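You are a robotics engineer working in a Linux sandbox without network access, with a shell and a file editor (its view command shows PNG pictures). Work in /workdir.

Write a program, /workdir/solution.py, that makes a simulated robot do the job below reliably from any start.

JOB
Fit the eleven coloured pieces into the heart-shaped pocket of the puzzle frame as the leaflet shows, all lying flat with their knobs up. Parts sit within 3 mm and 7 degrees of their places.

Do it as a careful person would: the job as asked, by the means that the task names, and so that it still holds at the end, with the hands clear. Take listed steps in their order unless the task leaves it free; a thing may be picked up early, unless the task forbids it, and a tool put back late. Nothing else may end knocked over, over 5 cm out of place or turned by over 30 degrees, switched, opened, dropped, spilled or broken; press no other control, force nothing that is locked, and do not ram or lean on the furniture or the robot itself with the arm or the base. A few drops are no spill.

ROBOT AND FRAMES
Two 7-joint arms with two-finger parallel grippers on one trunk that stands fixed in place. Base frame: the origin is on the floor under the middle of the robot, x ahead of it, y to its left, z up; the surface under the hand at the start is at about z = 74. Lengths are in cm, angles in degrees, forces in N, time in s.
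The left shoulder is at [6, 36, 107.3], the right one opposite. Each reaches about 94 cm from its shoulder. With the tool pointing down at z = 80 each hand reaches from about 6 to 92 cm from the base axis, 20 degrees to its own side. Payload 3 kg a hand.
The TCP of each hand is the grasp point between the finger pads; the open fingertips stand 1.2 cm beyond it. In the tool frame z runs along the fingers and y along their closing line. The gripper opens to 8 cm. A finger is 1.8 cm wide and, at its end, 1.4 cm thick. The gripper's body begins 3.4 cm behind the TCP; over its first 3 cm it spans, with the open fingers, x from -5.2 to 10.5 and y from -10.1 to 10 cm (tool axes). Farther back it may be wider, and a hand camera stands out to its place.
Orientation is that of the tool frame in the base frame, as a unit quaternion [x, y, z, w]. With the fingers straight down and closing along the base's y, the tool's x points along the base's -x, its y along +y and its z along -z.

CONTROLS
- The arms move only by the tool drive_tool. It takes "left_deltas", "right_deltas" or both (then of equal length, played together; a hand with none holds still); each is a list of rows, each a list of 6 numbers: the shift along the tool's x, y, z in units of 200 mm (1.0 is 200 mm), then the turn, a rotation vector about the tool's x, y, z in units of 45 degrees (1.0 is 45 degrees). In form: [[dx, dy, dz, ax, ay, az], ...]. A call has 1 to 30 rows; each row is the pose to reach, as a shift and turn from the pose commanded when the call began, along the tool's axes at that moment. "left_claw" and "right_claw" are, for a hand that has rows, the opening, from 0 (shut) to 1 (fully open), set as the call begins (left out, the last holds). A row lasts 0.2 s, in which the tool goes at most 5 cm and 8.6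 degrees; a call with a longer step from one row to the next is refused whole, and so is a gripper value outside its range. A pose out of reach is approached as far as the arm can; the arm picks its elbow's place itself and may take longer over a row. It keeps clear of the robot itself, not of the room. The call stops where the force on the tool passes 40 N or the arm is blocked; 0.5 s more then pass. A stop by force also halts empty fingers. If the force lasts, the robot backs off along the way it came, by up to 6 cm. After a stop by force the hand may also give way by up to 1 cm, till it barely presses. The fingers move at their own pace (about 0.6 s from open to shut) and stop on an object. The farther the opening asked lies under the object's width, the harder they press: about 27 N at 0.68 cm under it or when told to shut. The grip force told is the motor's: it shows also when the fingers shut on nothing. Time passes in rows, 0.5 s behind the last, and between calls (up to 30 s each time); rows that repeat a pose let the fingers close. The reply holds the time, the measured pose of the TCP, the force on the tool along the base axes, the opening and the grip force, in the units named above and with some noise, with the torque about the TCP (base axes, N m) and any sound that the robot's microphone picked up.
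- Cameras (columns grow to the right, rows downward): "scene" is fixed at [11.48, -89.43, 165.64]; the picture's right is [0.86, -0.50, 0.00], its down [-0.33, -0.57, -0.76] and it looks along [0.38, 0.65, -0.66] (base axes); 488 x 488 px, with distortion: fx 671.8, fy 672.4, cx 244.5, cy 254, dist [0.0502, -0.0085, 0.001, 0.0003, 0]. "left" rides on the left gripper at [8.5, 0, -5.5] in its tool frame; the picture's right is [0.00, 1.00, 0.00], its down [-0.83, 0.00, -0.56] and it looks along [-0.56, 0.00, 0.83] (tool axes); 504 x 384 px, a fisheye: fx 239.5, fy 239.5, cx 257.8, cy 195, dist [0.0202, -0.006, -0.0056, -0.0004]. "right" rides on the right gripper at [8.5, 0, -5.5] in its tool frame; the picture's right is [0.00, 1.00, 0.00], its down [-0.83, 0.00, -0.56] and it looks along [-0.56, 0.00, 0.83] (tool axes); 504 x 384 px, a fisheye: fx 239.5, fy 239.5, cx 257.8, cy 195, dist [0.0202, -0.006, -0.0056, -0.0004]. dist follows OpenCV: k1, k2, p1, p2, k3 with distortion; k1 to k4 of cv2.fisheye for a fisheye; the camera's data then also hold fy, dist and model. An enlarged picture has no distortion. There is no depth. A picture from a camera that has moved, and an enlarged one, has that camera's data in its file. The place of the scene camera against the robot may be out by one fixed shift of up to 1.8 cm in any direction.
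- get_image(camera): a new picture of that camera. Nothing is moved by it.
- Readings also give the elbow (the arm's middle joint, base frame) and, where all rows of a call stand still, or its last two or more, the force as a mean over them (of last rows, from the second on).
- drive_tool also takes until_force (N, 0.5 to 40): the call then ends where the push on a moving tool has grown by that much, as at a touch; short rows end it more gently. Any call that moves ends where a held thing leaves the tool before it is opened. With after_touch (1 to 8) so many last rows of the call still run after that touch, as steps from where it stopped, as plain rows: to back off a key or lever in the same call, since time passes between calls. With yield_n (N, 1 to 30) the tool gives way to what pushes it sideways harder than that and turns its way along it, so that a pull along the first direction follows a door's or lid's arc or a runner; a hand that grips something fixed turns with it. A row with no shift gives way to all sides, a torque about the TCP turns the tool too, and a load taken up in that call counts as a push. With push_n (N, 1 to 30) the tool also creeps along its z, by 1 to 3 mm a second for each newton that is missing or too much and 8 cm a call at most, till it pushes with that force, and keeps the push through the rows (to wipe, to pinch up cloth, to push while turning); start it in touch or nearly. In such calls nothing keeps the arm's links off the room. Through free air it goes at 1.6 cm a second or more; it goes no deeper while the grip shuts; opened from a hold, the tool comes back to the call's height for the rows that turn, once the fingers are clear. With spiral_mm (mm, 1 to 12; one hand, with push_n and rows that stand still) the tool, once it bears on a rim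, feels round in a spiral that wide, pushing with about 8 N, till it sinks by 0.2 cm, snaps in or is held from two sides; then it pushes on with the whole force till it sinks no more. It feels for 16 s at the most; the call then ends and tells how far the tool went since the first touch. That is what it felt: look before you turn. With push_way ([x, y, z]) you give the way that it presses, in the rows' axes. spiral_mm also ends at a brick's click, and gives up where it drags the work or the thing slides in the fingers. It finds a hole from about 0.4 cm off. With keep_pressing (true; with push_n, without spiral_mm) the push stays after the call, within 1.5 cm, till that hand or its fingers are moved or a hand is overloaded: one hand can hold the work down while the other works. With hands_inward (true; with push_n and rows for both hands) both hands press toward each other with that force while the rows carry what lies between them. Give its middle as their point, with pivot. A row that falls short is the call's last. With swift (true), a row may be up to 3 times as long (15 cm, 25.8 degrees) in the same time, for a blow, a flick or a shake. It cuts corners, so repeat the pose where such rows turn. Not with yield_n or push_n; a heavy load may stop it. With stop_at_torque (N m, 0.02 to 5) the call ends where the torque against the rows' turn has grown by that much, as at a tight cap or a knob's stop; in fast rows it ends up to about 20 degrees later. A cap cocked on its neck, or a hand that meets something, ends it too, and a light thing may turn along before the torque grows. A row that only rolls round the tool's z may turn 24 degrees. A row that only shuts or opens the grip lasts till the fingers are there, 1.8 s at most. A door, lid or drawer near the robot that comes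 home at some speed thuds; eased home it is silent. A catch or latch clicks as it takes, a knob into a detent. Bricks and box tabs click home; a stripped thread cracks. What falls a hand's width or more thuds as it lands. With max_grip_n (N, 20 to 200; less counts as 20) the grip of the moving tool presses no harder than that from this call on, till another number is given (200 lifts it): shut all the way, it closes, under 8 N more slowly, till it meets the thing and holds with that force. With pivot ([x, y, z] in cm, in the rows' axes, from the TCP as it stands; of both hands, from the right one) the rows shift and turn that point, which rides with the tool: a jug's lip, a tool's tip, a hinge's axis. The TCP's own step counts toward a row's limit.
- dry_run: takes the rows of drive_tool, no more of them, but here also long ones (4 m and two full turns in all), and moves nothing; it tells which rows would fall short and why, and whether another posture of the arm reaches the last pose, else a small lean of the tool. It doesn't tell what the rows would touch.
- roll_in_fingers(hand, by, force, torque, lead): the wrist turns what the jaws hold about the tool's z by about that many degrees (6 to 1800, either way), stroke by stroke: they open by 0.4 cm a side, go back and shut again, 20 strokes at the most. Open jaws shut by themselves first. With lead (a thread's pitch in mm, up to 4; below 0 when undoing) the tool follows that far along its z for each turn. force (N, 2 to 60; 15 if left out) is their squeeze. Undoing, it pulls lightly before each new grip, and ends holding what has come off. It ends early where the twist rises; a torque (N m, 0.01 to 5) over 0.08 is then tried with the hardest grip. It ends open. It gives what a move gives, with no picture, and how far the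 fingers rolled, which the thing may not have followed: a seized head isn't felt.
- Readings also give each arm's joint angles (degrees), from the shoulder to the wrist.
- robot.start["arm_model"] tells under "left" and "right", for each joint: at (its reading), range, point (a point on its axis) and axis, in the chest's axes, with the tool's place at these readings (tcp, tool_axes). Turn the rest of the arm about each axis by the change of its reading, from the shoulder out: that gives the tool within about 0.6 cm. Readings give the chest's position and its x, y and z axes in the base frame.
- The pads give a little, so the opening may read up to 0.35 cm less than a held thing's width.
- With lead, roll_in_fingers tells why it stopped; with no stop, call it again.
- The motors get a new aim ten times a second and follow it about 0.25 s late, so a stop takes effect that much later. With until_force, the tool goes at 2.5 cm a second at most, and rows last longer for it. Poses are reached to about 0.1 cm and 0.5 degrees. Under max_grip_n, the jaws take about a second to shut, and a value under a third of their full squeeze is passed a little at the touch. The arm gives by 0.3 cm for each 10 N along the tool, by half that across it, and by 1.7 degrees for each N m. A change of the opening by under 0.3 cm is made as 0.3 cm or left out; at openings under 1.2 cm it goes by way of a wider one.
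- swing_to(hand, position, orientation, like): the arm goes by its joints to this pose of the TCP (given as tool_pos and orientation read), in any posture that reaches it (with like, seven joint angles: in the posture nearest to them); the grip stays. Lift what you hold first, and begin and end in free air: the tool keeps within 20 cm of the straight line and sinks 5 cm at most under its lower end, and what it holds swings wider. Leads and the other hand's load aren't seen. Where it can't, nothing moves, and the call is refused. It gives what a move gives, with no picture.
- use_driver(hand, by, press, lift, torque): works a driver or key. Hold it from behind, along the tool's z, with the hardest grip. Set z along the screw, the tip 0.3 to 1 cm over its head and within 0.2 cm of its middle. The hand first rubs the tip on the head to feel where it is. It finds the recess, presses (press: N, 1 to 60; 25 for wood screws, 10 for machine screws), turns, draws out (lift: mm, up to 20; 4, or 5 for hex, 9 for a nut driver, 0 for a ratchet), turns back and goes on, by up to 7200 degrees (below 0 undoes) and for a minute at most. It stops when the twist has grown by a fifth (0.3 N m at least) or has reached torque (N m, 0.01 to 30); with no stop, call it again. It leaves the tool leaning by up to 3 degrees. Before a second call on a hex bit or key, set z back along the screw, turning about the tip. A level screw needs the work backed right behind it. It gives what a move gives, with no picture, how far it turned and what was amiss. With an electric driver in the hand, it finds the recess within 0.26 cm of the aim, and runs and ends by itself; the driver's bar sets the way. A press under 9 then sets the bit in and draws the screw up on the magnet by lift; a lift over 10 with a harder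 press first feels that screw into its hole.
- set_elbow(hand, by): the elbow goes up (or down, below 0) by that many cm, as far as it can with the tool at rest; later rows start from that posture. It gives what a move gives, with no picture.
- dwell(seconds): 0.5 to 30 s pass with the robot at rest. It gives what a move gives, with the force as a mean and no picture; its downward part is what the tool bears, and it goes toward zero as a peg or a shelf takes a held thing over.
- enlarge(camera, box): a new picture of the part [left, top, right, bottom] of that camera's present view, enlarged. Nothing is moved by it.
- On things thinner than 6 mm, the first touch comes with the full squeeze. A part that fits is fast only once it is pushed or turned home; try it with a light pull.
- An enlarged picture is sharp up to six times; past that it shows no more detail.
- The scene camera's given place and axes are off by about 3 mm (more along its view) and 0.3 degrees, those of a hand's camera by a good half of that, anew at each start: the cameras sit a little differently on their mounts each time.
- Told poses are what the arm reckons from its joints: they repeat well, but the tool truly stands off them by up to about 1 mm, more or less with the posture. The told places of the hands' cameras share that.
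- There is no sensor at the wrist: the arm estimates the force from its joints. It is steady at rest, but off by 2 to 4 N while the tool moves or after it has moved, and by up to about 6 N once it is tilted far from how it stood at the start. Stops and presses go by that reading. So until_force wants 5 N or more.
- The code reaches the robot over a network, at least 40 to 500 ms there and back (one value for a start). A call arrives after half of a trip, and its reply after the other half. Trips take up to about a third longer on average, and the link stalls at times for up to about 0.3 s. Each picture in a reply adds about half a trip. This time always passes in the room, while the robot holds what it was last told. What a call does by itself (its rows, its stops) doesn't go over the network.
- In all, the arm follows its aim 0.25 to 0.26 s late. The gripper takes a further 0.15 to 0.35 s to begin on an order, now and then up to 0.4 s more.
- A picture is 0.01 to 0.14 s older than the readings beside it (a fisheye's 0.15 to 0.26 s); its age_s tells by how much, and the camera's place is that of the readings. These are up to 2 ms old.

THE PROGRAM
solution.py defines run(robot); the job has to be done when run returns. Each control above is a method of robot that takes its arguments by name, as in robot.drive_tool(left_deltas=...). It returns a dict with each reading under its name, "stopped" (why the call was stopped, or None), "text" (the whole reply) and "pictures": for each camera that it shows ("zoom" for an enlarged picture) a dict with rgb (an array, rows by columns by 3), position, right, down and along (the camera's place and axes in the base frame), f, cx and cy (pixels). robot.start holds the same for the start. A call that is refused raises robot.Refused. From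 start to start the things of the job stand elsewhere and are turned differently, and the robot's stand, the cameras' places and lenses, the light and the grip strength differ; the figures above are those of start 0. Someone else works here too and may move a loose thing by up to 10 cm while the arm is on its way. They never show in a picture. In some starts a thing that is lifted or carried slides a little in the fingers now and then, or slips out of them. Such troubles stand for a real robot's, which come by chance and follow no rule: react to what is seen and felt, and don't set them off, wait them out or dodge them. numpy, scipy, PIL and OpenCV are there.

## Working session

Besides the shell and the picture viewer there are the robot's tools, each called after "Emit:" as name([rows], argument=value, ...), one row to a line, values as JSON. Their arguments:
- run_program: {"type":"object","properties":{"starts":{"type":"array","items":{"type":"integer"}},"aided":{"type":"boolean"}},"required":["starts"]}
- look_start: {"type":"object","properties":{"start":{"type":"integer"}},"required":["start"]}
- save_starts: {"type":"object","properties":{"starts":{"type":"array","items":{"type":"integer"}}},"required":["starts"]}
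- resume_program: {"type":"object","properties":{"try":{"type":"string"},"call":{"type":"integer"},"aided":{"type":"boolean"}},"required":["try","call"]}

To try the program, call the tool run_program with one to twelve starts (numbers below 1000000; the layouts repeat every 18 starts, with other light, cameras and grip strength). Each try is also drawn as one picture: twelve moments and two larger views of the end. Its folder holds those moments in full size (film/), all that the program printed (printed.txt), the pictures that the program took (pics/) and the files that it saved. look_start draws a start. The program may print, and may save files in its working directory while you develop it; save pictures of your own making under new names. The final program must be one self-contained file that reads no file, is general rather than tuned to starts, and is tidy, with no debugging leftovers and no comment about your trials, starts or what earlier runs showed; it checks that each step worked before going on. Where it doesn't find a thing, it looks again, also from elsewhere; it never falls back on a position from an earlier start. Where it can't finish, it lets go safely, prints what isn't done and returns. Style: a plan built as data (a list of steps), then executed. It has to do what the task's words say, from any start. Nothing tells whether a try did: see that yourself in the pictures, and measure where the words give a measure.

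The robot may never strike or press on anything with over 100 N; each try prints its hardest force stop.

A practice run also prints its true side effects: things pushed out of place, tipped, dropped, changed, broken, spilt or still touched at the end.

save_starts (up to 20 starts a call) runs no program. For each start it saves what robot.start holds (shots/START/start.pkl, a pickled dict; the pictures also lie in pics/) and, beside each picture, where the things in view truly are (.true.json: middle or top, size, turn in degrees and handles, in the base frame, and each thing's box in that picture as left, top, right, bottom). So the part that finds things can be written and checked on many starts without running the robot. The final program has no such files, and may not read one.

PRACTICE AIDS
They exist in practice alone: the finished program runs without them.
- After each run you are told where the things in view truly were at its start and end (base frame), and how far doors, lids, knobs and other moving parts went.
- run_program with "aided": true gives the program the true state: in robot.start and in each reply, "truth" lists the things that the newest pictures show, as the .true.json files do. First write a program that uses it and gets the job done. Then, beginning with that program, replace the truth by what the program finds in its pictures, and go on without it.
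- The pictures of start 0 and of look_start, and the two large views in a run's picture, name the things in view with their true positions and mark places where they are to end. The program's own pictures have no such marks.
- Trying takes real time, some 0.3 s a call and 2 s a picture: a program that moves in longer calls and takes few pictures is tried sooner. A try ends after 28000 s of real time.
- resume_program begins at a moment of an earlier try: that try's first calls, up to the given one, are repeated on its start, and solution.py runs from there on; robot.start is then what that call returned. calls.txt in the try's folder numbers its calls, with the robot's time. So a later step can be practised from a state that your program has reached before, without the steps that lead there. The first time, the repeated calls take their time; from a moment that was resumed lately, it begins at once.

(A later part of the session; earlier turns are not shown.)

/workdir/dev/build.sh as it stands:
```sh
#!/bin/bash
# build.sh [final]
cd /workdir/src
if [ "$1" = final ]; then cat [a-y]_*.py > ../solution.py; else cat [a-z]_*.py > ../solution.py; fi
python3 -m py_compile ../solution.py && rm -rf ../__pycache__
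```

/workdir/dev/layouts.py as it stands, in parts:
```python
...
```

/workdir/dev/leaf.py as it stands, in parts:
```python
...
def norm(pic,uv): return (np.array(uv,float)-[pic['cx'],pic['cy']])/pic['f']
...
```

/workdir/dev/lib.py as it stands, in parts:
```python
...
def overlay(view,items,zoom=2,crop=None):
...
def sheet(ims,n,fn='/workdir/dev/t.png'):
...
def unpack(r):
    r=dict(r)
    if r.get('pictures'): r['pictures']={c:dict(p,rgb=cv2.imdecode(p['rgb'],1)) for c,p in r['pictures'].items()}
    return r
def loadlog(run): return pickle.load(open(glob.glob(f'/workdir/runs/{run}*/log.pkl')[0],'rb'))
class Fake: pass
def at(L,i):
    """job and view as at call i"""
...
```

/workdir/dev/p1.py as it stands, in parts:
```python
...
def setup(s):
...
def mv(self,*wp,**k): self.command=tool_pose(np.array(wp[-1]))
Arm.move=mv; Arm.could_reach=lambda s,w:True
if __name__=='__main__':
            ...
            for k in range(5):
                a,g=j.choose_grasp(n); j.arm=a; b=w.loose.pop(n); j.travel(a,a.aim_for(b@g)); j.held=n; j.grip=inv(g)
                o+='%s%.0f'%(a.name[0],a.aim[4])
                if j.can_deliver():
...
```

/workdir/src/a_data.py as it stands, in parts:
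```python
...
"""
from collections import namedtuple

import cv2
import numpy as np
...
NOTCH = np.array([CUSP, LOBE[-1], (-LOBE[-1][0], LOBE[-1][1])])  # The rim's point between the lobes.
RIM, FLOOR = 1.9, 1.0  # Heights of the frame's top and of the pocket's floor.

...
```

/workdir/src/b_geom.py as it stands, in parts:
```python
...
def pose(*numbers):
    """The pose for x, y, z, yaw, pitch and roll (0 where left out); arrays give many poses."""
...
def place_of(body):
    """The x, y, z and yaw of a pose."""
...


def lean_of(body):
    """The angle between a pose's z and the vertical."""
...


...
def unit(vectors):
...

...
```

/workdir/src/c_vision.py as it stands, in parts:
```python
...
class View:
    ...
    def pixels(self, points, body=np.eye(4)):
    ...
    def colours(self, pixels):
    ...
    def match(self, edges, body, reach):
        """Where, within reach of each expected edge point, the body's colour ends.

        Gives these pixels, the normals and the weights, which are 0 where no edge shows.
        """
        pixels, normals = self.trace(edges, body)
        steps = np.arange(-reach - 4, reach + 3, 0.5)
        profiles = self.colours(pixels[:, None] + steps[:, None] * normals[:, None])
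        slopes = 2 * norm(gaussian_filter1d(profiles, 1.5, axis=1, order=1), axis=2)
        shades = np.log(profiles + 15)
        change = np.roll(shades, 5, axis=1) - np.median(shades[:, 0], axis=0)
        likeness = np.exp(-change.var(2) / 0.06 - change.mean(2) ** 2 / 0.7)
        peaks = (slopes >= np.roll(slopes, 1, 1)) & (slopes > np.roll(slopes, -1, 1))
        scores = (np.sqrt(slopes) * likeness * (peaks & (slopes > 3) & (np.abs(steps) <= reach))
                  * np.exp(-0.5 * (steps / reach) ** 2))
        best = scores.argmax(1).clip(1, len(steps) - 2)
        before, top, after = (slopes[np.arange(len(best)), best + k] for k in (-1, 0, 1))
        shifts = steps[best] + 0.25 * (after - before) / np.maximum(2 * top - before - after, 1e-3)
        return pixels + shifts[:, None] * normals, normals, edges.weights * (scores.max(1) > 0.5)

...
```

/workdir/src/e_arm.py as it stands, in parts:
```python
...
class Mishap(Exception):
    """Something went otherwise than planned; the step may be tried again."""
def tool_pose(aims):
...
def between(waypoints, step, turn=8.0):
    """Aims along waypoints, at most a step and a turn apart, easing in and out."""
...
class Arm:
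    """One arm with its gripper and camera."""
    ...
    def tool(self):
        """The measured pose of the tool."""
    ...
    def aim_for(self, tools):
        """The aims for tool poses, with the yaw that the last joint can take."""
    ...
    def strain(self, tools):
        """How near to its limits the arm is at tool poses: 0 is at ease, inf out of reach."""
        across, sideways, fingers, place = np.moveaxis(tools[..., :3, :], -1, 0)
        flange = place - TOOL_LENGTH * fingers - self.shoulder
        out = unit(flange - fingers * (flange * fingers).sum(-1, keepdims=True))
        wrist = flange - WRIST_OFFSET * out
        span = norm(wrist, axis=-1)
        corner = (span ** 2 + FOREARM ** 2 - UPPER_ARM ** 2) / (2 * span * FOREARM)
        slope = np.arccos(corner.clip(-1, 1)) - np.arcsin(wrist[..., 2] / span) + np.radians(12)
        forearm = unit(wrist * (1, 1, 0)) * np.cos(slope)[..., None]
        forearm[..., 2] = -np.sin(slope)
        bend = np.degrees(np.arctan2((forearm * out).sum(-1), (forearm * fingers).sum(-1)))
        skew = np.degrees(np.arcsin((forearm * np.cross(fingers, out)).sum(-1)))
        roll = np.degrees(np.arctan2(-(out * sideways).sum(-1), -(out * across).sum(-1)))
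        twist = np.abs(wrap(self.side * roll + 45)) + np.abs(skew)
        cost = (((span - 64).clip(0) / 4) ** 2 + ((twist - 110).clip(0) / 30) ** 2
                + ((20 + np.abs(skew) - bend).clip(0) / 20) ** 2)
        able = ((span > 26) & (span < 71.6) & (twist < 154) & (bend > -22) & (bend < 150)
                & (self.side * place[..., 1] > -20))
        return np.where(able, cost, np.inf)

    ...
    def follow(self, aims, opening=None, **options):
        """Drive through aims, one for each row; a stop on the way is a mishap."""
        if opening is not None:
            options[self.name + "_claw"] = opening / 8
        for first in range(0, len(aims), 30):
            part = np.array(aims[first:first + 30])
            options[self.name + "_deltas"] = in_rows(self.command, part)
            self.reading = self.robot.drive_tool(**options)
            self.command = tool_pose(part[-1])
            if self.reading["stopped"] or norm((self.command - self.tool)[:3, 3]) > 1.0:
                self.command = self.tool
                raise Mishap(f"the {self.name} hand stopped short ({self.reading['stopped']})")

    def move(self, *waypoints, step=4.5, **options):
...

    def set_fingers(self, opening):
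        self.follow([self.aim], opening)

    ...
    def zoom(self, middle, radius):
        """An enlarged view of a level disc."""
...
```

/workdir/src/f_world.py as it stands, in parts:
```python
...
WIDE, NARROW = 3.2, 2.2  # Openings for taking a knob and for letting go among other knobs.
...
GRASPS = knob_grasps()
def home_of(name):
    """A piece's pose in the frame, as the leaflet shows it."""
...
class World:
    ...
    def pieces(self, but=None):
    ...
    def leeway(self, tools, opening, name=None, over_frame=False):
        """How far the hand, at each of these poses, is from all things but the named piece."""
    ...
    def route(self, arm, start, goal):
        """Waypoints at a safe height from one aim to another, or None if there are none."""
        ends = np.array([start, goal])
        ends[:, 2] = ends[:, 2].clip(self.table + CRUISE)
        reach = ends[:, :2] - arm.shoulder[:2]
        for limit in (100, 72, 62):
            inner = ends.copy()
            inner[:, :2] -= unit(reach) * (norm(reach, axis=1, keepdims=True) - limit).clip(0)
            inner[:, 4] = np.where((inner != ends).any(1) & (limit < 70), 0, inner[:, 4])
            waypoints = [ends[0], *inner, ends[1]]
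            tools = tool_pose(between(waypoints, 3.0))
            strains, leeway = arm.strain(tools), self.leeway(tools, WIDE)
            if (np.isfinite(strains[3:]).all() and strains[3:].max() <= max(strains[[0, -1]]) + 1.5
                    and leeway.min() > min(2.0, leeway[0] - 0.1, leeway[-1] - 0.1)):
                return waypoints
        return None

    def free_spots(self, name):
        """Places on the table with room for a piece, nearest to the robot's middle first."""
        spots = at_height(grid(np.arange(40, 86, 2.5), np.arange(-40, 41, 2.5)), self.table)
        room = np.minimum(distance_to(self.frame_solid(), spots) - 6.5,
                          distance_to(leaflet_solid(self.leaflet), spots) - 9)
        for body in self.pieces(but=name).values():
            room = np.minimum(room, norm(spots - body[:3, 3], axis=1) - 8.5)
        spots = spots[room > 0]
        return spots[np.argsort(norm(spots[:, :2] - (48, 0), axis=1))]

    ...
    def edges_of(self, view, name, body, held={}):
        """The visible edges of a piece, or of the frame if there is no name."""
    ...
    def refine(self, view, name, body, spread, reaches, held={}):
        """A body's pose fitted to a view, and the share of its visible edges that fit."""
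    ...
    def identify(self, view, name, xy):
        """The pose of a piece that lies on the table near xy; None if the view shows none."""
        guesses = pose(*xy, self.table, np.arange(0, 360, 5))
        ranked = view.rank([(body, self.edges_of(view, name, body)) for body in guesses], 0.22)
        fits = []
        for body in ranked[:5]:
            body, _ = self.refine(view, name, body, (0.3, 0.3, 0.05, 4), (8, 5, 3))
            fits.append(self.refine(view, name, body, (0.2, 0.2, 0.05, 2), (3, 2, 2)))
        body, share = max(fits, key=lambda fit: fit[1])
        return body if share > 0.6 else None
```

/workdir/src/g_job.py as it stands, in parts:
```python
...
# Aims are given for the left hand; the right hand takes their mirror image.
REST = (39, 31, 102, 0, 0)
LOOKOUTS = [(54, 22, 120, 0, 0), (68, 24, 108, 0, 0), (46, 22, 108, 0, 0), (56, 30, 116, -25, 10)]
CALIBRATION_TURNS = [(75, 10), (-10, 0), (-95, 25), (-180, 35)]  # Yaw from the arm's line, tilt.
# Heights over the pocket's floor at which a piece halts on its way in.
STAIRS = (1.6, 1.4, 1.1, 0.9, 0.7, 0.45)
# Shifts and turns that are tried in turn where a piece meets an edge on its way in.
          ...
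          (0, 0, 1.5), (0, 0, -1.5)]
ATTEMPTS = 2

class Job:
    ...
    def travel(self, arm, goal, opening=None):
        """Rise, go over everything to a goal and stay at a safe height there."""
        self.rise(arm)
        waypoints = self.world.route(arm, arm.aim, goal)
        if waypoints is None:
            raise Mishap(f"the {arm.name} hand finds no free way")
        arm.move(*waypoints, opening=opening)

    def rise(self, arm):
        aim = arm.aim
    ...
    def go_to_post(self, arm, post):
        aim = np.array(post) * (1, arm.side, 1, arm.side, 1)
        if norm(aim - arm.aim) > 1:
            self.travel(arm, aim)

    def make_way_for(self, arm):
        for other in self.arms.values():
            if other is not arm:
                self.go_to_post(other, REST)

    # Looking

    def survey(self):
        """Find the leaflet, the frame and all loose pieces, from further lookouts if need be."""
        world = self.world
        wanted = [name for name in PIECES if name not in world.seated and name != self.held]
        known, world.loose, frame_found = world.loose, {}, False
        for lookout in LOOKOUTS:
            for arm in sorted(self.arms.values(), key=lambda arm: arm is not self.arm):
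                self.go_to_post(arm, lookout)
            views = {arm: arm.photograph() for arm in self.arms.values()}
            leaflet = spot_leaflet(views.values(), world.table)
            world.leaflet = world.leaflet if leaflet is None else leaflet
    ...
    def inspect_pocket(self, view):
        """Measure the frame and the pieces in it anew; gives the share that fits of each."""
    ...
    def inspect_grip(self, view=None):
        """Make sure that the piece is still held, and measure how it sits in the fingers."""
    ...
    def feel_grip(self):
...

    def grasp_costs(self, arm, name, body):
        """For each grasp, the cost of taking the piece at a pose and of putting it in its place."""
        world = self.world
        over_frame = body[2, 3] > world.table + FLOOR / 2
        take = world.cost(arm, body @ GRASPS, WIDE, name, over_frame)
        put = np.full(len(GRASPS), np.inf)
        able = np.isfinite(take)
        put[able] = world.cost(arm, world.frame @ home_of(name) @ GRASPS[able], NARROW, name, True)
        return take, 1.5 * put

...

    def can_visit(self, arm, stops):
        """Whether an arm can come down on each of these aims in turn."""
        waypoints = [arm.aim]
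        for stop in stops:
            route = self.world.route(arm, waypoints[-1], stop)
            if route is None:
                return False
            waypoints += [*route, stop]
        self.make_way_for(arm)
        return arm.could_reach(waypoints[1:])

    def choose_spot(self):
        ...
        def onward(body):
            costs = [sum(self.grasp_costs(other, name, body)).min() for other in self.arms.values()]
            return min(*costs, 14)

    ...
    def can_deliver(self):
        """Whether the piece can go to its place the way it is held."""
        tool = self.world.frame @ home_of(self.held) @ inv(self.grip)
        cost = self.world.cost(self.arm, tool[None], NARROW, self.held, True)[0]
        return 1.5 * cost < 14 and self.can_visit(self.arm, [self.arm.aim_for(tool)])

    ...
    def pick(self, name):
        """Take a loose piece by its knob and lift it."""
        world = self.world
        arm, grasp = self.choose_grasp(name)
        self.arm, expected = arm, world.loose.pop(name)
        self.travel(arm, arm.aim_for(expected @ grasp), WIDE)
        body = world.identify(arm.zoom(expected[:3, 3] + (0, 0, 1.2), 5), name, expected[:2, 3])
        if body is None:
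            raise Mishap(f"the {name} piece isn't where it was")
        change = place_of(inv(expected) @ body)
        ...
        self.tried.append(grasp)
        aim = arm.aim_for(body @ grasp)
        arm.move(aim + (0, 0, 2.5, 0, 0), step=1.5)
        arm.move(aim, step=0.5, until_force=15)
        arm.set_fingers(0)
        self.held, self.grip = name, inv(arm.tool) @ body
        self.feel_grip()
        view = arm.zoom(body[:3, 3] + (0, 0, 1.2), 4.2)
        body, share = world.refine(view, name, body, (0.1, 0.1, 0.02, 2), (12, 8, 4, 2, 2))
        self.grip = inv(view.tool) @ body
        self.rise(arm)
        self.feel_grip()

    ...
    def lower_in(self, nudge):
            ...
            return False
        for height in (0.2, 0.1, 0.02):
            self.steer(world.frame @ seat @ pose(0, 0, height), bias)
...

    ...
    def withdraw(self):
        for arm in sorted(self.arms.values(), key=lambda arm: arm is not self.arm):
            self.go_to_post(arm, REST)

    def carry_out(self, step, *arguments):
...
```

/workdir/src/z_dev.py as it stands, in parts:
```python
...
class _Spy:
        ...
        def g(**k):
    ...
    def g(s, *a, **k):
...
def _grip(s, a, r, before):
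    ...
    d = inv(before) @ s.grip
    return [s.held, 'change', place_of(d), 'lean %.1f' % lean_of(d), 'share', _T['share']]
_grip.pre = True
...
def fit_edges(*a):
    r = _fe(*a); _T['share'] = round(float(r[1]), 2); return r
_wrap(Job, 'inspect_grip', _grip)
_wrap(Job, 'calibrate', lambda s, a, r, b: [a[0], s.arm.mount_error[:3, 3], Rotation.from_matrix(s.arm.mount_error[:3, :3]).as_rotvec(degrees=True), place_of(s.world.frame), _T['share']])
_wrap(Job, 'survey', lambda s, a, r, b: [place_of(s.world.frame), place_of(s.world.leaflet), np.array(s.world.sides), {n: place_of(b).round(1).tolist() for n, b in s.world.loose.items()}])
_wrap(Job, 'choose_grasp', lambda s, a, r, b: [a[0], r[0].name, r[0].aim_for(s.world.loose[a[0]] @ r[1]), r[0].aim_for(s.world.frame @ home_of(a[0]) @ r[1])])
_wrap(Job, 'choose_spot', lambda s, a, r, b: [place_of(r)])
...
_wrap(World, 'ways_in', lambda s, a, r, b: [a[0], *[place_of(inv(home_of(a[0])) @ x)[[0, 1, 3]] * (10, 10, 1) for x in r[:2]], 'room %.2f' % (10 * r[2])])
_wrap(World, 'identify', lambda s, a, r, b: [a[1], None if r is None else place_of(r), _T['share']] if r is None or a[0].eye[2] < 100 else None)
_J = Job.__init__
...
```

View /workdir/dev/t.png

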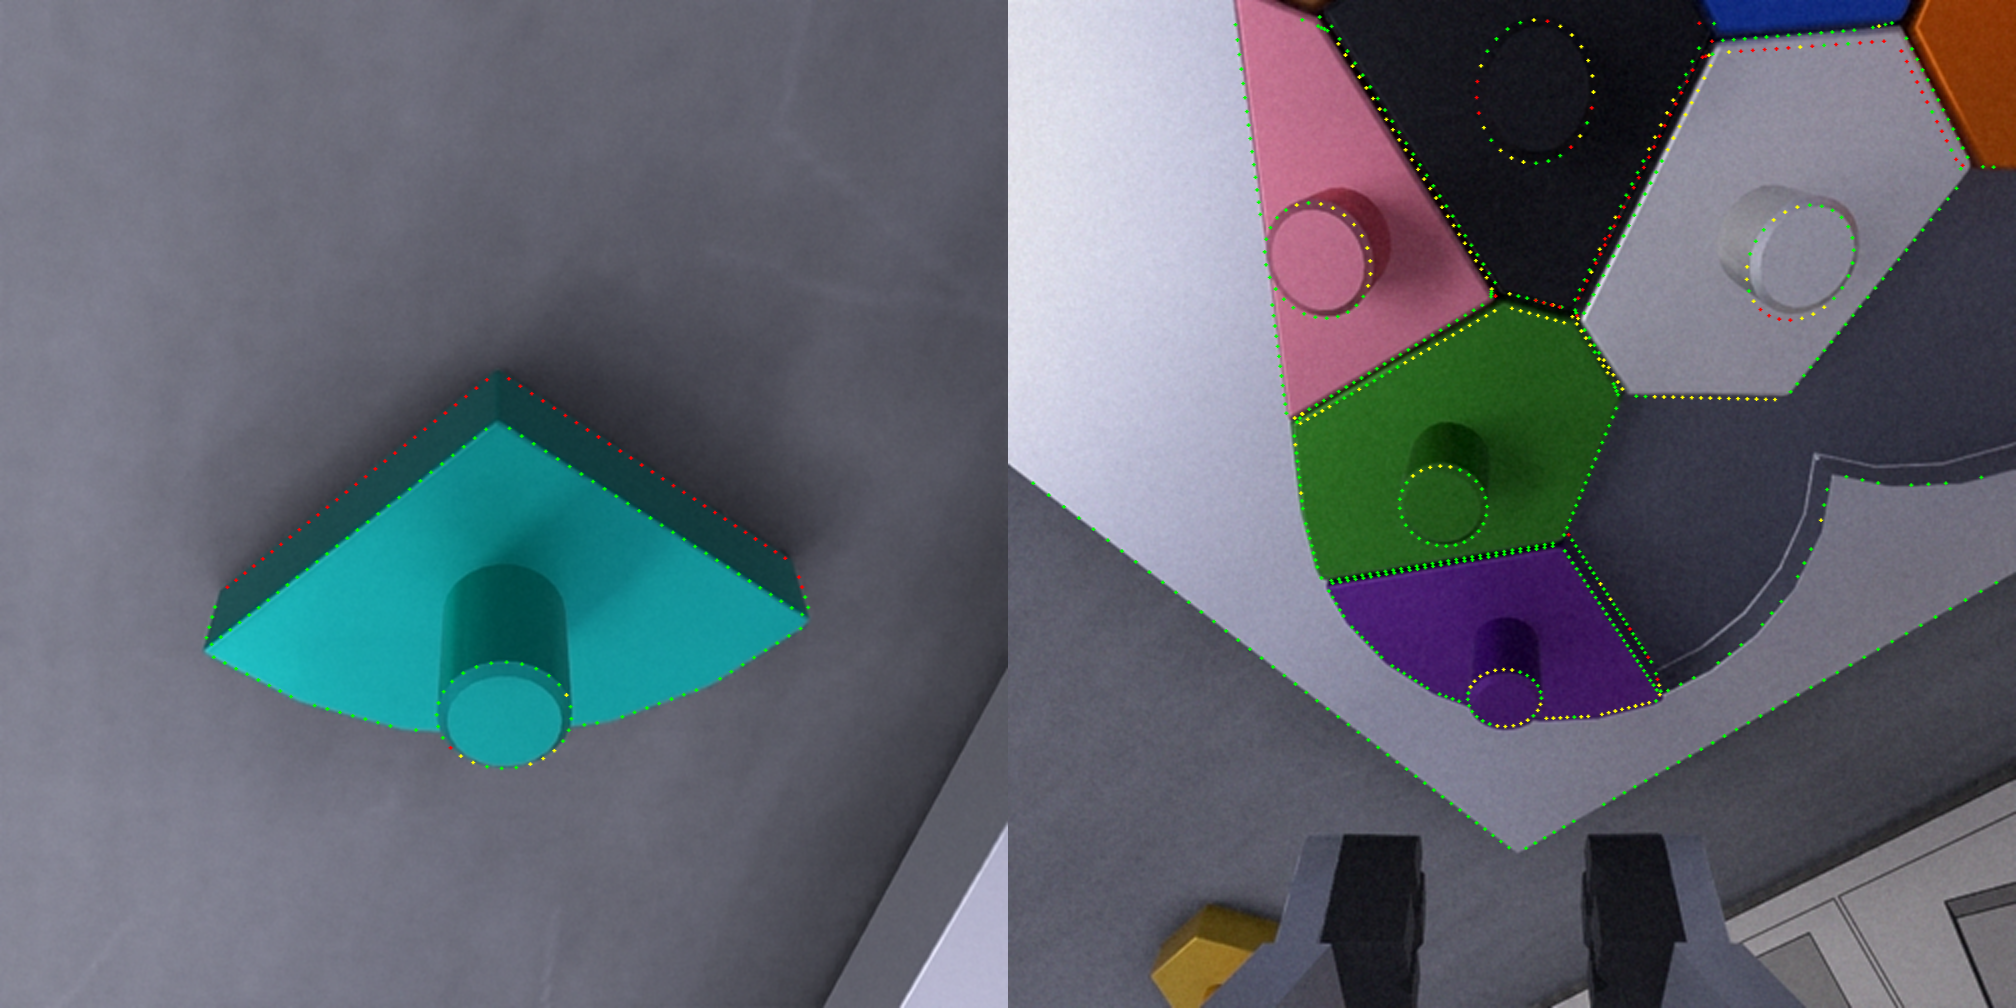

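```bash
cd /workdir/dev; cat > e1.py <<'EOF'
exec(open('lib.py').read())
L=loadlog(sys.argv[1]); f=Fake(); f.start=unpack(L[0][2]); last={}
for h in sys.argv[2:]:
  for i,e in enumerate(L):
    if e[0] in('drive_tool','set_elbow','swing_to') and (h+'_deltas' in e[1] or e[1].get('hand')==h):
        r=e[2]; a=Arm(f,h); a.reading=r; m=a.aim_for(a.tool)
        if h in last and norm((m-last[h])*(1,1,0,1,1))<3 and e[0]=='drive_tool': continue
        last[h]=m; d=unit(m[:2]-a.shoulder[:2]); E=np.array(r[h+'_elbow'])-a.shoulder
        print(h[0],i,e[0][:3],m.round().astype(int),'rel %4.0f'%(a.side*(m[3]-np.degrees(np.arctan2(d[1],d[0])))),'out %5.1f'%(a.side*(d[0]*E[1]-d[1]*E[0])),np.round(r[h+'_elbow']).astype(int),np.round(r[h+'_joint angles']).astype(int))
EOF
python3 e1.py 011 left right
```

```text
l 1 dri [ 54  22 120   0   0] rel   16 out  -0.6 [  8  35 140] [ 10 -11   6 112   1  79  15]
l 18 dri [64  1 94 44 10] rel   75 out   3.0 [ 28  26 130] [20 33 10 92  4 59 71]
l 20 dri [ 64   1  94 -41   0] rel  -10 out   4.3 [ 28  28 130] [ 14  32  20  95 -13  56  -2]
l 22 dri [  64    1   94 -126   25] rel  -95 out   2.5 [ 28  26 129] [ 17  34  24  94 -44  63 -66]
l 24 dri [  67    0   94 -211   35] rel -180 out   9.9 [ 30  33 130] [  -5   34   34  110  -62   12 -134]
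l 26 dri [ 39  31 102   0   0] rel    9 out  -7.2 [ -6  31 137] [-12 -38  20 160  15  57  -3]
l 37 dri [76 20 83  0  0] rel   14 out   5.4 [ 35  35 122] [ -3  49  21  84 -20  50  25]
l 45 dri [ 62   0  83 -51   0] rel  -18 out   9.0 [ 33  29 125] [  5  44  32  99 -31  46   0]
l 64 dri [ 39  31 102   0   0] rel    8 out  -9.1 [ -7  29 137] [-16 -39  25 160  18  58  -6]
l 94 dri [40 28 83 49  8] rel   62 out   0.8 [ 15  35 139] [-28   2  41 163  17  20  45]
l 102 dri [ 65  -1  83 -56   8] rel  -24 out   9.2 [ 35  29 120] [  4  56  39  81 -39  65  -4]
l 121 dri [75 34 83 65  0] rel   66 out   4.4 [ 34  40 125] [-12  44  16  93 -16  46  75]
l 130 dri [ 45  -5  83 -15   1] rel   31 out  10.1 [ 28  28 130] [  8  33  37 122 -33  36  53]
l 137 dri [45 -5 83 15  0] rel   61 out   8.7 [ 27  27 131] [ 13  31  33 122 -29  35  81]
l 145 dri [ 65  -4  83 -86   0] rel  -52 out  11.4 [ 36  30 120] [  1  57  43  85 -44  56 -30]
l 163 dri [ 39  31 102   0   0] rel    9 out -14.9 [ -7  23 134] [-30 -44  38 159  30  62 -16]
l 193 dri [ 66  20  83 -57   0] rel  -42 out  12.1 [ 32  42 126] [-24  43  41 108 -40  44 -18]
l 201 dri [68  1 83 10  0] rel   39 out   7.5 [ 35  28 121] [  7  52  29  83 -29  52  54]
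l 219 dri [ 39  31 102   0   0] rel    9 out  -9.5 [ -6  28 136] [-17 -39  26 160  19  58  -7]
l 280 dri [ 51   2  83 -77   0] rel  -40 out   9.5 [ 28  31 131] [  1  32  35 122 -32  35 -19]
l 282 dri [ 54  22 120   0   0] rel   16 out  -3.9 [  7  32 140] [-20 -14  32 112   7  79  10]
l 290 dri [ 51   2  83 -77   0] rel  -40 out   9.5 [ 28  31 131] [  1  32  35 122 -32  36 -18]
r 2 dri [ 54 -22 120   0   0] rel   16 out  -0.7 [  8 -35 140] [  9 -11   6 112   1  79  15]
r 17 dri [ 39 -31 102   0   0] rel    9 out  -0.5 [ -6 -37 138] [  7 -36   2 160   1  55   8]
r 27 dri [ 65  -2  94 -45  10] rel   75 out   3.5 [ 28 -27 129] [18 33 13 92  3 59 72]
r 29 dri [65 -2 94 40  0] rel  -10 out   4.7 [ 28 -28 130] [ 11  33  23  95 -15  56  -1]
r 31 dri [ 65  -2  94 125  25] rel  -95 out   3.0 [ 28 -26 129] [ 15  34  26  94 -45  64 -65]
r 33 dri [ 67   0  94 210  35] rel -180 out  10.6 [ 30 -34 130] [  -8   34   36  110  -65   14 -132]
r 35 dri [ 39 -31 102   0   0] rel    9 out  -8.0 [ -6 -30 137] [-14 -38  22 160  16  57  -4]
r 66 dri [ 48 -23  83  38   0] rel  -21 out   3.7 [ 21 -35 137] [-12  13  26 149 -16  20 -10]
r 74 dri [ 65   3  83 175   0] rel -141 out  11.2 [ 36 -30 120] [   1   56   42   85  -43   56 -120]
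r 92 dri [ 39 -31 102   0   0] rel    8 out -13.5 [ -7 -24 135] [-27 -43  36 159  27  61 -14]
r 165 dri [ 57 -40  83   2   0] rel   -6 out   7.8 [ 24 -45 133] [-40  25  34 133 -28  30  14]
r 173 dri [ 69   5  83 175   0] rel -141 out  11.1 [ 37 -29 114] [   1   69   53   69  -55   67 -119]
r 191 dri [ 39 -31 102   0   0] rel    9 out  16.3 [ -2 -54 134] [-130   46  139  158  -32   63   34]
r 221 dri [ 62 -24  83   3   0] rel    9 out -12.4 [ 24 -19 129] [-124  -37  137  119   40   40  -17]
r 229 dri [ 68  -5  83 -40   0] rel   67 out -12.4 [ 25 -13 120] [-118  -56  135   89   46   56   42]
r 249 dri [ 70 -37  83  64   0] rel  -64 out -13.0 [ 30 -23 125] [-140  -46  136  104   43   48  -91]
r 257 dri [ 71  -7  83 -40   0] rel   65 out -14.6 [ 26 -11 115] [-116  -68  121   81   60   66   37]
r 278 dri [ 39 -31 102   0   0] rel    9 out -20.9 [ -6 -17 131] [-42 -52  49 157  40  69 -24]
r 283 dri [ 54 -22 120   0   0] rel   16 out -14.4 [  6 -21 136] [-62 -31  62 111  28  86  -6]
r 288 dri [ 39 -31 102   0   0] rel    9 out -20.7 [ -6 -17 131] [-42 -52  49 157  40  69 -24]
```

```bash
cd /workdir/dev; cat > p2.py <<'EOF'
exec(open('p1.py').read().split("if __name__")[0])
for s,n in ((7,'white'),(16,'blue'),(16,'red'),(6,'red'),(11,'brown')):
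    j=setup(s); w=j.world; b=w.loose[n]; print(s,n,place_of(b),'in leaflet frame',(inv(w.leaflet)@b)[:2,3],'frame',place_of(w.frame))
    for h,a in j.arms.items():
        T=b@GRASPS; st=a.strain(T); ok=np.isfinite(st); print('  ',h,'dist %.1f'%norm(b[:2,3]-a.shoulder[:2]),'able',ok.sum())
        if ok.any():
            lw=w.leeway(T[ok],WIDE,n); A=a.aim_for(T[ok]); o=np.argsort(-lw)[:4]
            for k in o: print('      ',A[k],'strain %.1f leeway %.1f'%(st[ok][k],lw[k]), w.route(a,np.array(REST)*(1,a.side,1,1,1),A[k]) is not None)
EOF
python3 p2.py
```

```text
7 white [ 94.13   27.955  74.    -11.   ] in leaflet frame [ 8.363 29.616] frame [ 71.4   4.3  74.  -97. ]
   left dist 88.5 able 19
       [  93.713   28.036   76.935 -191.      45.   ] strain 5.4 leeway -1.5 True
       [  93.751   28.029   76.948 -191.      40.   ] strain 4.9 leeway -1.7 True
       [  93.792   28.021   76.949 -191.      35.   ] strain 5.0 leeway -1.8 True
       [  93.708   27.999   76.935 -186.      45.   ] strain 4.2 leeway -1.9 True
   right dist 108.9 able 0
16 blue [ 41.092 -34.57   74.    141.   ] in leaflet frame [-45.508 -19.574] frame [ 63.9 -10.9  74.  -92. ]
   left dist 78.8 able 0
   right dist 35.1 able 400
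       [ 41.371 -34.368  76.949  36.     35.   ] strain 0.0 leeway 1.5 True
       [ 41.15  -34.51   76.764  46.      8.   ] strain 0.4 leeway 1.5 True
       [ 41.092 -34.57   76.65   46.     -0.   ] strain 0.8 leeway 1.5 False
       [ 41.412 -34.292  76.935  41.     45.   ] strain 0.0 leeway 1.5 True
16 red [ 92.546  18.634  74.    121.   ] in leaflet frame [ 9.533 29.912] frame [ 63.9 -10.9  74.  -92. ]
   left dist 88.3 able 22
       [  92.182   18.76    76.948 -199.      40.   ] strain 5.2 leeway -0.7 True
       [  92.221   18.746   76.949 -199.      35.   ] strain 5.1 leeway -0.9 True
       [  92.135   18.737   76.935 -194.      45.   ] strain 4.5 leeway -1.0 True
       [  92.172   18.727   76.948 -194.      40.   ] strain 4.1 leeway -1.1 True
   right dist 102.3 able 0
6 red [ 90.14   12.015  74.    -40.   ] in leaflet frame [ 0.268 26.757] frame [ 75.6 -10.1  74.  -90. ]
   left dist 87.5 able 33
       [  89.828   12.16    76.949 -205.      35.   ] strain 4.8 leeway 1.5 True
       [  89.808   12.104   76.949 -195.      35.   ] strain 3.3 leeway 1.5 True
       [  89.741   12.16    76.935 -200.      45.   ] strain 4.6 leeway 1.5 True
       [  89.778   12.147   76.948 -200.      40.   ] strain 4.0 leeway 1.5 True
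   right dist 96.9 able 0
11 brown [  92.951   35.297   74.    -166.   ] in leaflet frame [ 0.851 32.997] frame [ 76.8  -2.5  74.  -93. ]
   left dist 87.0 able 38
       [  92.567   35.337   76.948 -186.      40.   ] strain 4.1 leeway 1.5 True
       [  92.529   35.341   76.935 -186.      45.   ] strain 4.9 leeway 1.5 True
       [  92.66    35.302   76.936 -181.      29.   ] strain 3.7 leeway 1.5 True
       [  92.607   35.303   76.949 -181.      35.   ] strain 3.1 leeway 1.5 True
   right dist 112.4 able 0
```

```bash
cd /workdir/src; cat > ../dev/ed.py <<'EOF'
def sub(fn,*pairs):
    fn='/workdir/src/'+fn; s=open(fn).read()
    for a,b in zip(pairs[::2],pairs[1::2]):
        assert s.count(a)==1,(fn,s.count(a),a)
        s=s.replace(a,b)
    open(fn,'w').write(s)
def between_marks(fn,a,b,new):
    fn='/workdir/src/'+fn; s=open(fn).read(); assert s.count(a)==1,(a,s.count(a)); i=s.index(a); j=s.index(b,i+1) if b else len(s)
    open(fn,'w').write(s[:i]+new+s[j:])
EOF
cd ../dev; python3 - <<'EOF'
from ed import *
sub('a_data.py',"RIM, FLOOR = 1.9, 1.0","RIM, FLOOR = 1.87, 1.1")
sub('c_vision.py',"""        profiles = self.colours(pixels[:, None] + steps[:, None] * normals[:, None])
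""","""        lines = pixels[:, None] + steps[:, None] * normals[:, None]
        aside = normals[:, None, ::-1] * (1, -1)
        profiles = np.mean([self.colours(lines + k * aside) for k in (-1.5, 0, 1.5)], axis=0)
""","""        change = np.roll(shades, 5, axis=1) - np.median(shades[:, 0], axis=0)
        likeness = np.exp(-change.var(2) / 0.06 - change.mean(2) ** 2 / 0.7)
""","""        change = np.roll(shades, 5, axis=1) - shades[:, :1]
        unusual = (shades[:, 0] - np.median(shades[:, 0], axis=0)).var(1)[:, None] / 0.3
        likeness = np.exp(-change.var(2) / 0.06 - change.mean(2) ** 2 / 0.7 - unusual)
""","(slopes > 3)","(slopes > 2)")
sub('e_arm.py',"""        cost = (((span - 64).clip(0) / 4) ** 2 + ((twist - 110).clip(0) / 30) ** 2
                + ((20 + np.abs(skew) - bend).clip(0) / 20) ** 2)
        able = ((span > 26)""","""        cost = (((np.abs(span - 46) - 18).clip(0) / 4) ** 2 + ((twist - 110).clip(0) / 30) ** 2
                + ((20 + np.abs(skew) - bend).clip(0) / 20) ** 2)
        able = ((span > 24)""",
"""    def set_fingers(""","""    def swing(self, aim, joints):
        \"\"\"Go to an aim by the joints, into the posture that is nearest to these angles.\"\"\"
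        goal = tool_pose(aim)
        turn = Rotation.from_matrix(goal[:3, :3]).as_quat()
        self.reading = self.robot.swing_to(hand=self.name, position=aim[:3].tolist(),
                                           orientation=turn.tolist(), like=list(joints))
        self.command = goal
        self.expect_arrival()

    def raise_elbow(self):
        \"\"\"Bring the elbow back over the arm's line if it has wandered to a side.\"\"\"
        line = unit(self.command[:2, 3] - self.shoulder[:2])
        elbow = self.reading[self.name + "_elbow"] - self.shoulder
        if abs(line[0] * elbow[1] - line[1] * elbow[0]) > 6:
            self.reading = self.robot.set_elbow(hand=self.name, by=15)

    def set_fingers(""",
"""            if self.reading["stopped"] or norm((self.command - self.tool)[:3, 3]) > 1.0:
                self.command = self.tool
                raise Mishap(f"the {self.name} hand stopped short ({self.reading['stopped']})")
""","""            self.expect_arrival()

    def expect_arrival(self):
        if self.reading["stopped"] or norm((self.command - self.tool)[:3, 3]) > 1.0:
            self.command = self.tool
            raise Mishap(f"the {self.name} hand stopped short ({self.reading['stopped']})")
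""")
between_marks('f_world.py',"        for limit in (100, 72, 62):","    def free_spots","""        best, least = None, np.inf
        for detour, limit in enumerate((100, 78, 70, 62)):
            inner = ends.copy()
            inner[:, :2] -= unit(reach) * (norm(reach, axis=1, keepdims=True) - limit).clip(0)
            inner[:, 4] *= limit > 75
            waypoints = [ends[0], *inner, ends[1]]
            tools = tool_pose(between(waypoints, 3.0))
            cost = arm.strain(tools)[2:].max() + detour
            if cost < least:
                leeway = self.leeway(tools, WIDE, cap=3.0)
                if leeway.min() > min(leeway[0], leeway[-1]) - 0.3 or leeway.min() > 1.5:
                    best, least = waypoints, cost
        return best

""".replace(", cap=3.0",""))
sub('f_world.py',"""            body, _ = self.refine(view, name, body, (0.3, 0.3, 0.05, 4), (8, 5, 3))
            fits.append(self.refine(view, name, body, (0.2, 0.2, 0.05, 2), (3, 2, 2)))
""","""            body, _ = self.refine(view, name, body, (0.3, 0.3, give, 4), (8, 5, 3))
            fits.append(self.refine(view, name, body, (0.2, 0.2, give, 2), (3, 2, 2)))
""","""        fits = []
""","""        give = 0.05 * (view.eye[2] < self.table + 25)  # Only a near view tells the height.
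        fits = []
""")
sub('g_job.py',"""            self.travel(arm, aim)

    def make_way_for(self, arm):
        for other in self.arms.values():
            if other is not arm:
                self.go_to_post(other, REST)
""","""            self.travel(arm, aim)

    def retire(self, arm):
        \"\"\"Take an arm to its rest, out of the other's way and into a fresh posture.\"\"\"
        rest = np.array(REST) * (1, arm.side, 1, arm.side, 1)
        if norm(rest - arm.aim) > 1:
            self.rise(arm)
            aim = arm.aim
            line = aim[:2] - arm.shoulder[:2]
            aim[:2] -= unit(line) * max(0, norm(line) - 72)
            aim[2] = max(aim[2], self.world.table + 16)
            self.travel(arm, aim)
            arm.swing(rest, REST_JOINTS)

    def make_way_for(self, arm):
        for other in self.arms.values():
            if other is not arm:
                self.retire(other)
""","""            self.go_to_post(arm, REST)
""","""            self.retire(arm)
""","""REST = (39, 31, 102, 0, 0)
""","""REST, REST_JOINTS = (42, 29, 102, 0, 0), (10, -30, 2, 157, 1, 52, 11)
""","""        arm.move(*waypoints, opening=opening)
""","""        arm.move(*waypoints, opening=opening)
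        arm.raise_elbow()
""","STAIRS = (1.6, 1.4, 1.1, 0.9, 0.7, 0.45)","STAIRS = (1.6, 1.35, 1.05, 0.8, 0.55, 0.35)",
"for height in (0.2, 0.1, 0.02):","for height in (0.15, 0.05):")
between_marks('g_job.py',"    def grasp_costs(","    def can_visit",'''    def grasp_costs(self, arm, name, body, sweep=0.0):
        """For each grasp, the cost of taking the piece at a pose and of putting it in its place."""
        world = self.world
        over_frame = body[2, 3] > world.table + FLOOR / 2
        tools = body @ GRASPS @ pose(0, sweep)
        take = world.cost(arm, tools, WIDE + 1.8 * abs(sweep), name, over_frame)
        put = np.full(len(GRASPS), np.inf)
        able = np.isfinite(take)
        put[able] = world.cost(arm, world.frame @ home_of(name) @ GRASPS[able], NARROW, name, True)
        return take, 1.5 * put

    def choose_grasp(self, name):
        """An arm, a grasp and a sweep that bring a piece to its place or, failing that, nearer.

        With a sweep the hand comes down that far to a side, and a finger draws the knob over.
        """
        world, body = self.world, self.world.loose[name]
        for sweeps in ([0.0], [-SWEEP, SWEEP]):
            options = []
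            for arm, sweep in product(self.arms.values(), sweeps):
                take, put = self.grasp_costs(arm, name, body, sweep)
                starts = arm.aim_for(body @ GRASPS @ pose(0, sweep))
                ends = arm.aim_for(world.frame @ home_of(name) @ GRASPS)
                turning = np.abs(ends[:, 3] - starts[:, 3]) + np.abs(starts[:, 3] - arm.aim[3])
                for grasp in self.tried:
                    take += 3 * np.exp(-norm(GRASPS - grasp, axis=(1, 2)) ** 2 / 0.1)
                for legs, costs in ((2, take + put + turning / 400), (1, take + DETOUR)):
                    options += [(costs[k], arm, GRASPS[k], sweep, [starts[k], ends[k]][:legs])
                                for k in np.argsort(costs)[:12] if np.isfinite(costs[k])]
            for _, arm, grasp, sweep, stops in sorted(options, key=lambda option: option[0]):
                if self.can_visit(arm, stops):
                    return arm, grasp, sweep
        raise Mishap(f"no hand reaches the {name} piece")

''')
sub('g_job.py',"return min(*costs, 14)","return min(*costs, DETOUR)","1.5 * cost < 14","1.5 * cost < DETOUR",
"ATTEMPTS = 2","DETOUR = 14  # The cost of laying a piece down on its way.\nSWEEP = 2.6\nATTEMPTS = 3",
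"arm, grasp = self.choose_grasp(name)","arm, grasp, sweep = self.choose_grasp(name)",
"self.travel(arm, arm.aim_for(expected @ grasp), WIDE)","self.travel(arm, arm.aim_for(expected @ grasp @ pose(0, sweep)), WIDE + 1.8 * abs(sweep))",
"aim = arm.aim_for(body @ grasp)\n","aim = arm.aim_for(body @ grasp @ pose(0, sweep))\n",
"""        arm.set_fingers(0)
        self.held, self.grip = name, inv(arm.tool) @ body
        self.feel_grip()
        view = arm.zoom(body[:3, 3] + (0, 0, 1.2), 4.2)
        body, share = world.refine(view, name, body, (0.1, 0.1, 0.02, 2), (12, 8, 4, 2, 2))
        self.grip = inv(view.tool) @ body
""","""        for opening in (6.0, 4.0, 2.0, 0.0) if sweep else (0.0,):
            arm.set_fingers(opening)
        self.held = name
        self.feel_grip()
        body[:2, 3] -= arm.tool[:2, 1] * (inv(arm.tool) @ body)[1, 3]
        view = arm.zoom(body[:3, 3] + (0, 0, 1.2), 4.2)
        body, share = world.refine(view, name, body, (0.1, 0.1, 0.02, 2), (12, 8, 4, 2, 2))
        self.grip = inv(view.tool) @ body
        if share < 0.7:
            self.inspect_grip(view)
""")
sub('a_data.py',"from collections import namedtuple\n","from collections import namedtuple\nfrom itertools import product\n")
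sub('z_dev.py',"r[0].aim_for(s.world.loose[a[0]] @ r[1]),","r[2], r[0].aim_for(s.world.loose[a[0]] @ r[1]),",
"{n: place_of(b).round(1).tolist() for n, b in s.world.loose.items()}","' '.join('%s(%.0f %.0f %.0f)' % (n[:3], *place_of(b)[[0, 1, 3]]) for n, b in s.world.loose.items())",
"def _fe","def _fe") if False else None
sub('z_dev.py',"r[0].aim_for(s.world.loose[a[0]] @ r[1]),","r[2], r[0].aim_for(s.world.loose[a[0]] @ r[1]),",
"{n: place_of(b).round(1).tolist() for n, b in s.world.loose.items()}","' '.join('%s(%.0f %.0f %.0f)' % (n[:3], *place_of(b)[[0, 1, 3]]) for n, b in s.world.loose.items())",
"""    r = _fe(*a); _T['share'] = round(float(r[1]), 2); return r""","""    r = _fe(*a); _T['share'] = round(float(r[1]), 2); _SH.append(_T['share']); return r
_SH = []""","place_of(r), _T['share']] if r","place_of(r), max(_SH[-9::2])] if r","[s.held, 'change', place_of(d), 'lean %.1f' % lean_of(d), 'share', _T['share']]","[s.held, 'change', place_of(d), 'lean %.1f' % lean_of(d), 'share', _T['share'], 'SLIP' if norm(d[:3, 3]) > .1 or lean_of(d) > 1.5 or abs(place_of(d)[3]) > 2 else '']")
s=open('p1.py').read()
s=s.replace("Arm.move=mv;","Arm.move=mv; Arm.raise_elbow=lambda s:0; Arm.swing=lambda s,a,j:mv(s,a);").replace("a,g=j.choose_grasp(n)","a,g,sw=j.choose_grasp(n)").replace("j.travel(a,a.aim_for(b@g)); j.held=n","j.travel(a,a.aim_for(b@g@pose(0,sw))); j.held=n").replace("o+='%s%.0f'%(a.name[0],a.aim[4])","o+='%s%d'%(a.name[0],round(a.aim[4]))+('S' if sw else '')")
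open('p1.py','w').write(s)
EOF
./build.sh; export OMP_NUM_THREADS=1 OPENBLAS_NUM_THREADS=1; (python3 p1.py 6 7 11 > o1.txt 2>&1 &  python3 p1.py 13 16 5 > o2.txt 2>&1; wait); cat o1.txt o2.txt
cat > v4.py <<'EOF'
exec(open('lib.py').read())
L=loadlog('011'); ims=[]
j,v=at(L,281); w=j.world; w.table+=.03
b=w.identify(v,'teal',np.array([51,1.8])); print(place_of(b),w.refine(v,'teal',b,(.1,.1,.05,1),(2,))[1]); ims.append(overlay(v,[(w.edges_of(v,'teal',b),b)]))
S={}
for i,e in enumerate(L):
    if e[0]=='enlarge' and e[3]['world']['seated'] and list(e[2]['pictures'].values())[0]['f']<750:
        j,v=at(L,i); w=j.world; w.frame=w.frame@pose(0,0,.03); w.seated={n:S.get(n,b@pose(0,0,.1)) for n,b in w.seated.items()}
        try: r=j.inspect_pocket(v)
        except Mishap: continue
        S.update(w.seated); V,W=v,w
        print(i,' '.join('%s(%4.1f %4.1f %4.1f|%3.0f)' % (n[:3], *(place_of(inv(home_of(n)) @ w.seated[n])[[0, 1, 3]] * (10, 10, 1)), 100 * r[n]) for n in r))
        if i==277: ims.append(overlay(v,[(w.edges_of(v,None,w.frame),w.frame)]+[(w.edges_of(v,n,b),b) for n,b in w.pieces().items() if n in w.seated]))
sheet(ims,2)
EOF
python3 v4.py
```

```text
6 bro:l8 blu:r0 bla:l22 pin:l0>(48,0)r0 ora:r8 whi:r0 gre:r0 pur:r0 tea:l0>(48,0)r15 yel:r0 red:l35>(48,0)r15 23s
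7 bro:l0 blu:l0 bla:l0 pin:l0 ora:r15 whi:l40S>(48,0)l0 gre:r0 pur:r0 tea:l0 yel:r0 red:l0 14s
11 bro:l29 blu:r0 bla:l0 pin:r0 ora:r15 whi:l15 gre:r0 pur:r8 tea:l15 yel:r8 red:l8>(48,0)l22 12s
13 bro:l0 blu:l0 bla:l0 pin:l0 ora:r22 whi:l0 gre:r8 pur:r15 tea:l0 yel:r29>(48,0)l15 red:l0 12s
16 bro:l0 blu:r0 bla:l0 pin:r0 ora:r0 whi:r0 gre:r0 pur:r0 tea:r0 yel:r0 red:l35S>(48,0)r0 15s
5 bro:r0 blu:r0 bla:l0 pin:l22 ora:r0 whi:l0 gre:r0 pur:r0 tea:l8 yel:r0 red:l22>(48,0)r0 14s
[ 50.938   1.582  74.067 152.429] 0.9489172681843421
63 bro(-0.2 -0.6  0.0| 99)
75 bro(-0.1 -0.4  0.1| 96)
76 bro(-0.4 -0.6  0.2| 97)
78 bro(-0.6 -0.5  0.2| 93)
91 bro(-0.4 -0.6  0.0| 99) blu( 0.6 -1.0  0.1| 42)
103 bro( 0.2 -0.2  0.2| 97) blu( 0.6 -1.0  0.1| 35)
104 bro( 0.2 -0.7  0.3| 99) blu(-0.4 -0.0  0.0|100)
106 bro( 0.0 -0.4  0.3| 90) blu(-0.7  0.4  0.2| 97)
113 bro( 0.0 -0.5  0.2| 84) blu(-0.6  0.1  0.2| 97)
119 bro( 0.3 -0.9  0.2| 91) blu(-0.3  0.0  0.1|100) bla(-0.3 -1.3 -0.1| 95)
131 bro( 0.3 -0.9  0.2|  0) blu(-0.3  0.0  0.1|  0) bla(-0.3 -1.3 -0.1|  0)
146 bro( 0.0 -0.5  0.3| 94) blu(-0.3  0.0  0.1|  0) bla(-0.5 -0.7  0.1| 95)
147 bro( 0.3 -1.0  0.1| 97) blu(-0.2 -0.0  0.1|100) bla(-0.3 -1.2  0.0| 93)
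162 bro( 0.3 -1.0  0.1| 96) blu(-0.2 -0.1  0.1|100) bla(-0.3 -1.3  0.3| 96) pin( 0.1 -0.8 -0.1|100)
174 bro( 0.2 -0.7  0.2| 98) blu(-0.4  0.3 -0.0| 94) bla(-0.5 -0.8  0.2| 62) pin( 0.1 -0.8 -0.1|  0)
175 bro( 0.1 -0.8  0.2| 99) blu(-0.6 -0.0  0.1| 91) bla(-0.6 -1.2  0.2| 69) pin(-0.2 -0.6  0.1| 95)
177 bro( 0.1 -0.8  0.2|  0) blu(-0.8  0.0  0.1| 93) bla(-0.6 -1.2  0.2| 59) pin(-0.2 -0.6  0.1|  0)
184 bro( 0.1 -0.8  0.2|  0) blu(-1.4 -0.1  0.1| 92) bla(-0.8 -1.2  0.2| 72) pin(-0.2 -0.6  0.1|  0)
190 bro(-0.2 -0.7  0.2| 99) blu(-0.6 -0.2  0.1| 98) bla(-0.9 -1.2  0.0| 84) pin(-0.4 -0.5 -0.1| 95) ora(-0.6  0.2  0.2| 96)
202 bro(-0.2 -0.7  0.2|  0) blu(-0.7  0.2 -0.1| 96) bla(-1.2 -0.7  0.3| 91) pin(-0.2 -0.2 -0.3| 97) ora(-0.7  0.7  0.5| 95)
203 bro(-0.1 -0.8  0.0| 78) blu(-0.6 -0.1 -0.0| 97) bla(-0.7 -1.1  0.4| 76) pin(-0.1 -0.4  0.0| 77) ora(-0.5  0.5  0.3| 86)
205 bro(-0.1 -0.8  0.0|  0) blu(-0.5 -0.4 -0.0|100) bla(-0.6 -1.3  0.4| 93) pin(-0.0 -0.6  0.1| 65) ora(-0.5  0.5  0.3| 91)
218 bro(-0.2 -0.7 -0.1| 87) blu(-0.6 -0.1  0.0| 97) bla(-0.7 -1.1  0.5| 79) pin( 0.5 -0.6  0.0| 91) ora(-0.6  0.5  0.2| 89) whi( 0.0 -0.3 -0.0| 99)
230 bro(-0.2 -0.7 -0.1|  0) blu(-0.6 -0.1  0.0|  0) bla(-0.7 -1.3  0.4|100) pin( 0.1 -0.7  0.1| 91) ora(-0.6  0.5  0.2|  0) whi(-0.0 -0.3  0.0| 98)
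231 bro(-0.2 -0.9 -0.1| 98) blu(-0.8 -0.2 -0.0| 89) bla(-0.8 -1.3  0.2| 74) pin( 0.1 -0.7  0.1| 95) ora(-0.8  0.5  0.2| 95) whi(-0.1 -0.3  0.0| 95)
233 bro(-0.2 -0.9 -0.1|  0) blu(-0.8 -0.2 -0.0|  0) bla(-0.6 -1.2  0.2| 86) pin(-0.1 -0.6  0.1| 91) ora(-0.8  0.5  0.2|  0) whi( 0.1 -0.2 -0.0|100)
241 bro(-0.2 -0.9 -0.1|  0) blu(-0.8 -0.2 -0.0|  0) bla(-0.8 -1.2 -0.0| 88) pin(-0.2 -0.5  0.1| 90) ora(-0.8  0.5  0.2|  0) whi(-0.6 -0.2 -0.0| 78)
247 bro(-0.2 -0.8 -0.3| 96) blu(-0.7 -0.2 -0.1| 89) bla(-0.6 -1.2 -0.3| 86) pin(-0.1 -0.8 -0.1| 96) ora(-0.7  0.5  0.3| 90) whi(-0.5 -0.3  0.2| 98) gre(-0.4 -0.9 -0.7| 99)
258 bro(-0.2 -0.8 -0.3|  0) blu(-0.7 -0.2 -0.1|  0) bla(-0.6 -1.2 -0.3|  0) pin(-0.1 -0.8 -0.1|  0) ora(-0.7  0.5  0.3|  0) whi(-0.5 -0.3  0.2|  0) gre(-0.4 -0.8 -1.1|100)
259 bro(-0.4 -1.1 -0.3| 96) blu(-0.5 -0.1 -0.1| 94) bla(-0.5 -0.9 -0.2| 84) pin(-0.2 -0.8 -0.3| 86) ora(-0.8  0.5  0.3| 97) whi(-0.6 -0.4  0.3| 98) gre(-0.4 -0.8 -1.1| 92)
261 bro(-0.4 -1.1 -0.3|  0) blu(-0.5 -0.1 -0.1|  0) bla(-0.5 -0.9 -0.2|  0) pin(-0.2 -0.8 -0.3|  0) ora(-0.8  0.5  0.3|  0) whi(-0.6 -0.4  0.3|  0) gre(-0.3 -0.9 -1.0| 98)
271 bro(-0.4 -1.1 -0.3|  0) blu(-0.5 -0.1 -0.1|  0) bla(-0.5 -0.9 -0.2|  0) pin(-0.4 -0.8 -0.6|100) ora(-0.8  0.5  0.3|  0) whi(-0.7 -0.4  0.3| 79) gre(-0.5 -1.0 -1.3| 96)
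277 bro(-0.4 -1.1 -0.3|  0) blu(-0.5 -0.1 -0.1| 12) bla(-0.5 -0.8 -0.4| 78) pin(-0.3 -0.9 -0.6| 96) ora(-0.8  0.5  0.3|  0) whi(-0.6 -0.4  0.3| 98) gre(-0.6 -1.1 -1.2| 96) pur( 0.1 -1.1 -1.0| 97)
286 bro( 0.0 -0.8 -0.2| 83) blu(-0.5 -0.0  0.0| 77) bla(-0.5 -0.8 -0.4| 50) pin(-0.4 -0.9 -0.7| 98) ora(-0.6  0.5  0.0| 98) whi(-0.4 -0.3  0.3| 98) gre(-0.7 -1.1 -1.3| 93) pur( 0.2 -1.0 -1.0| 85)
```

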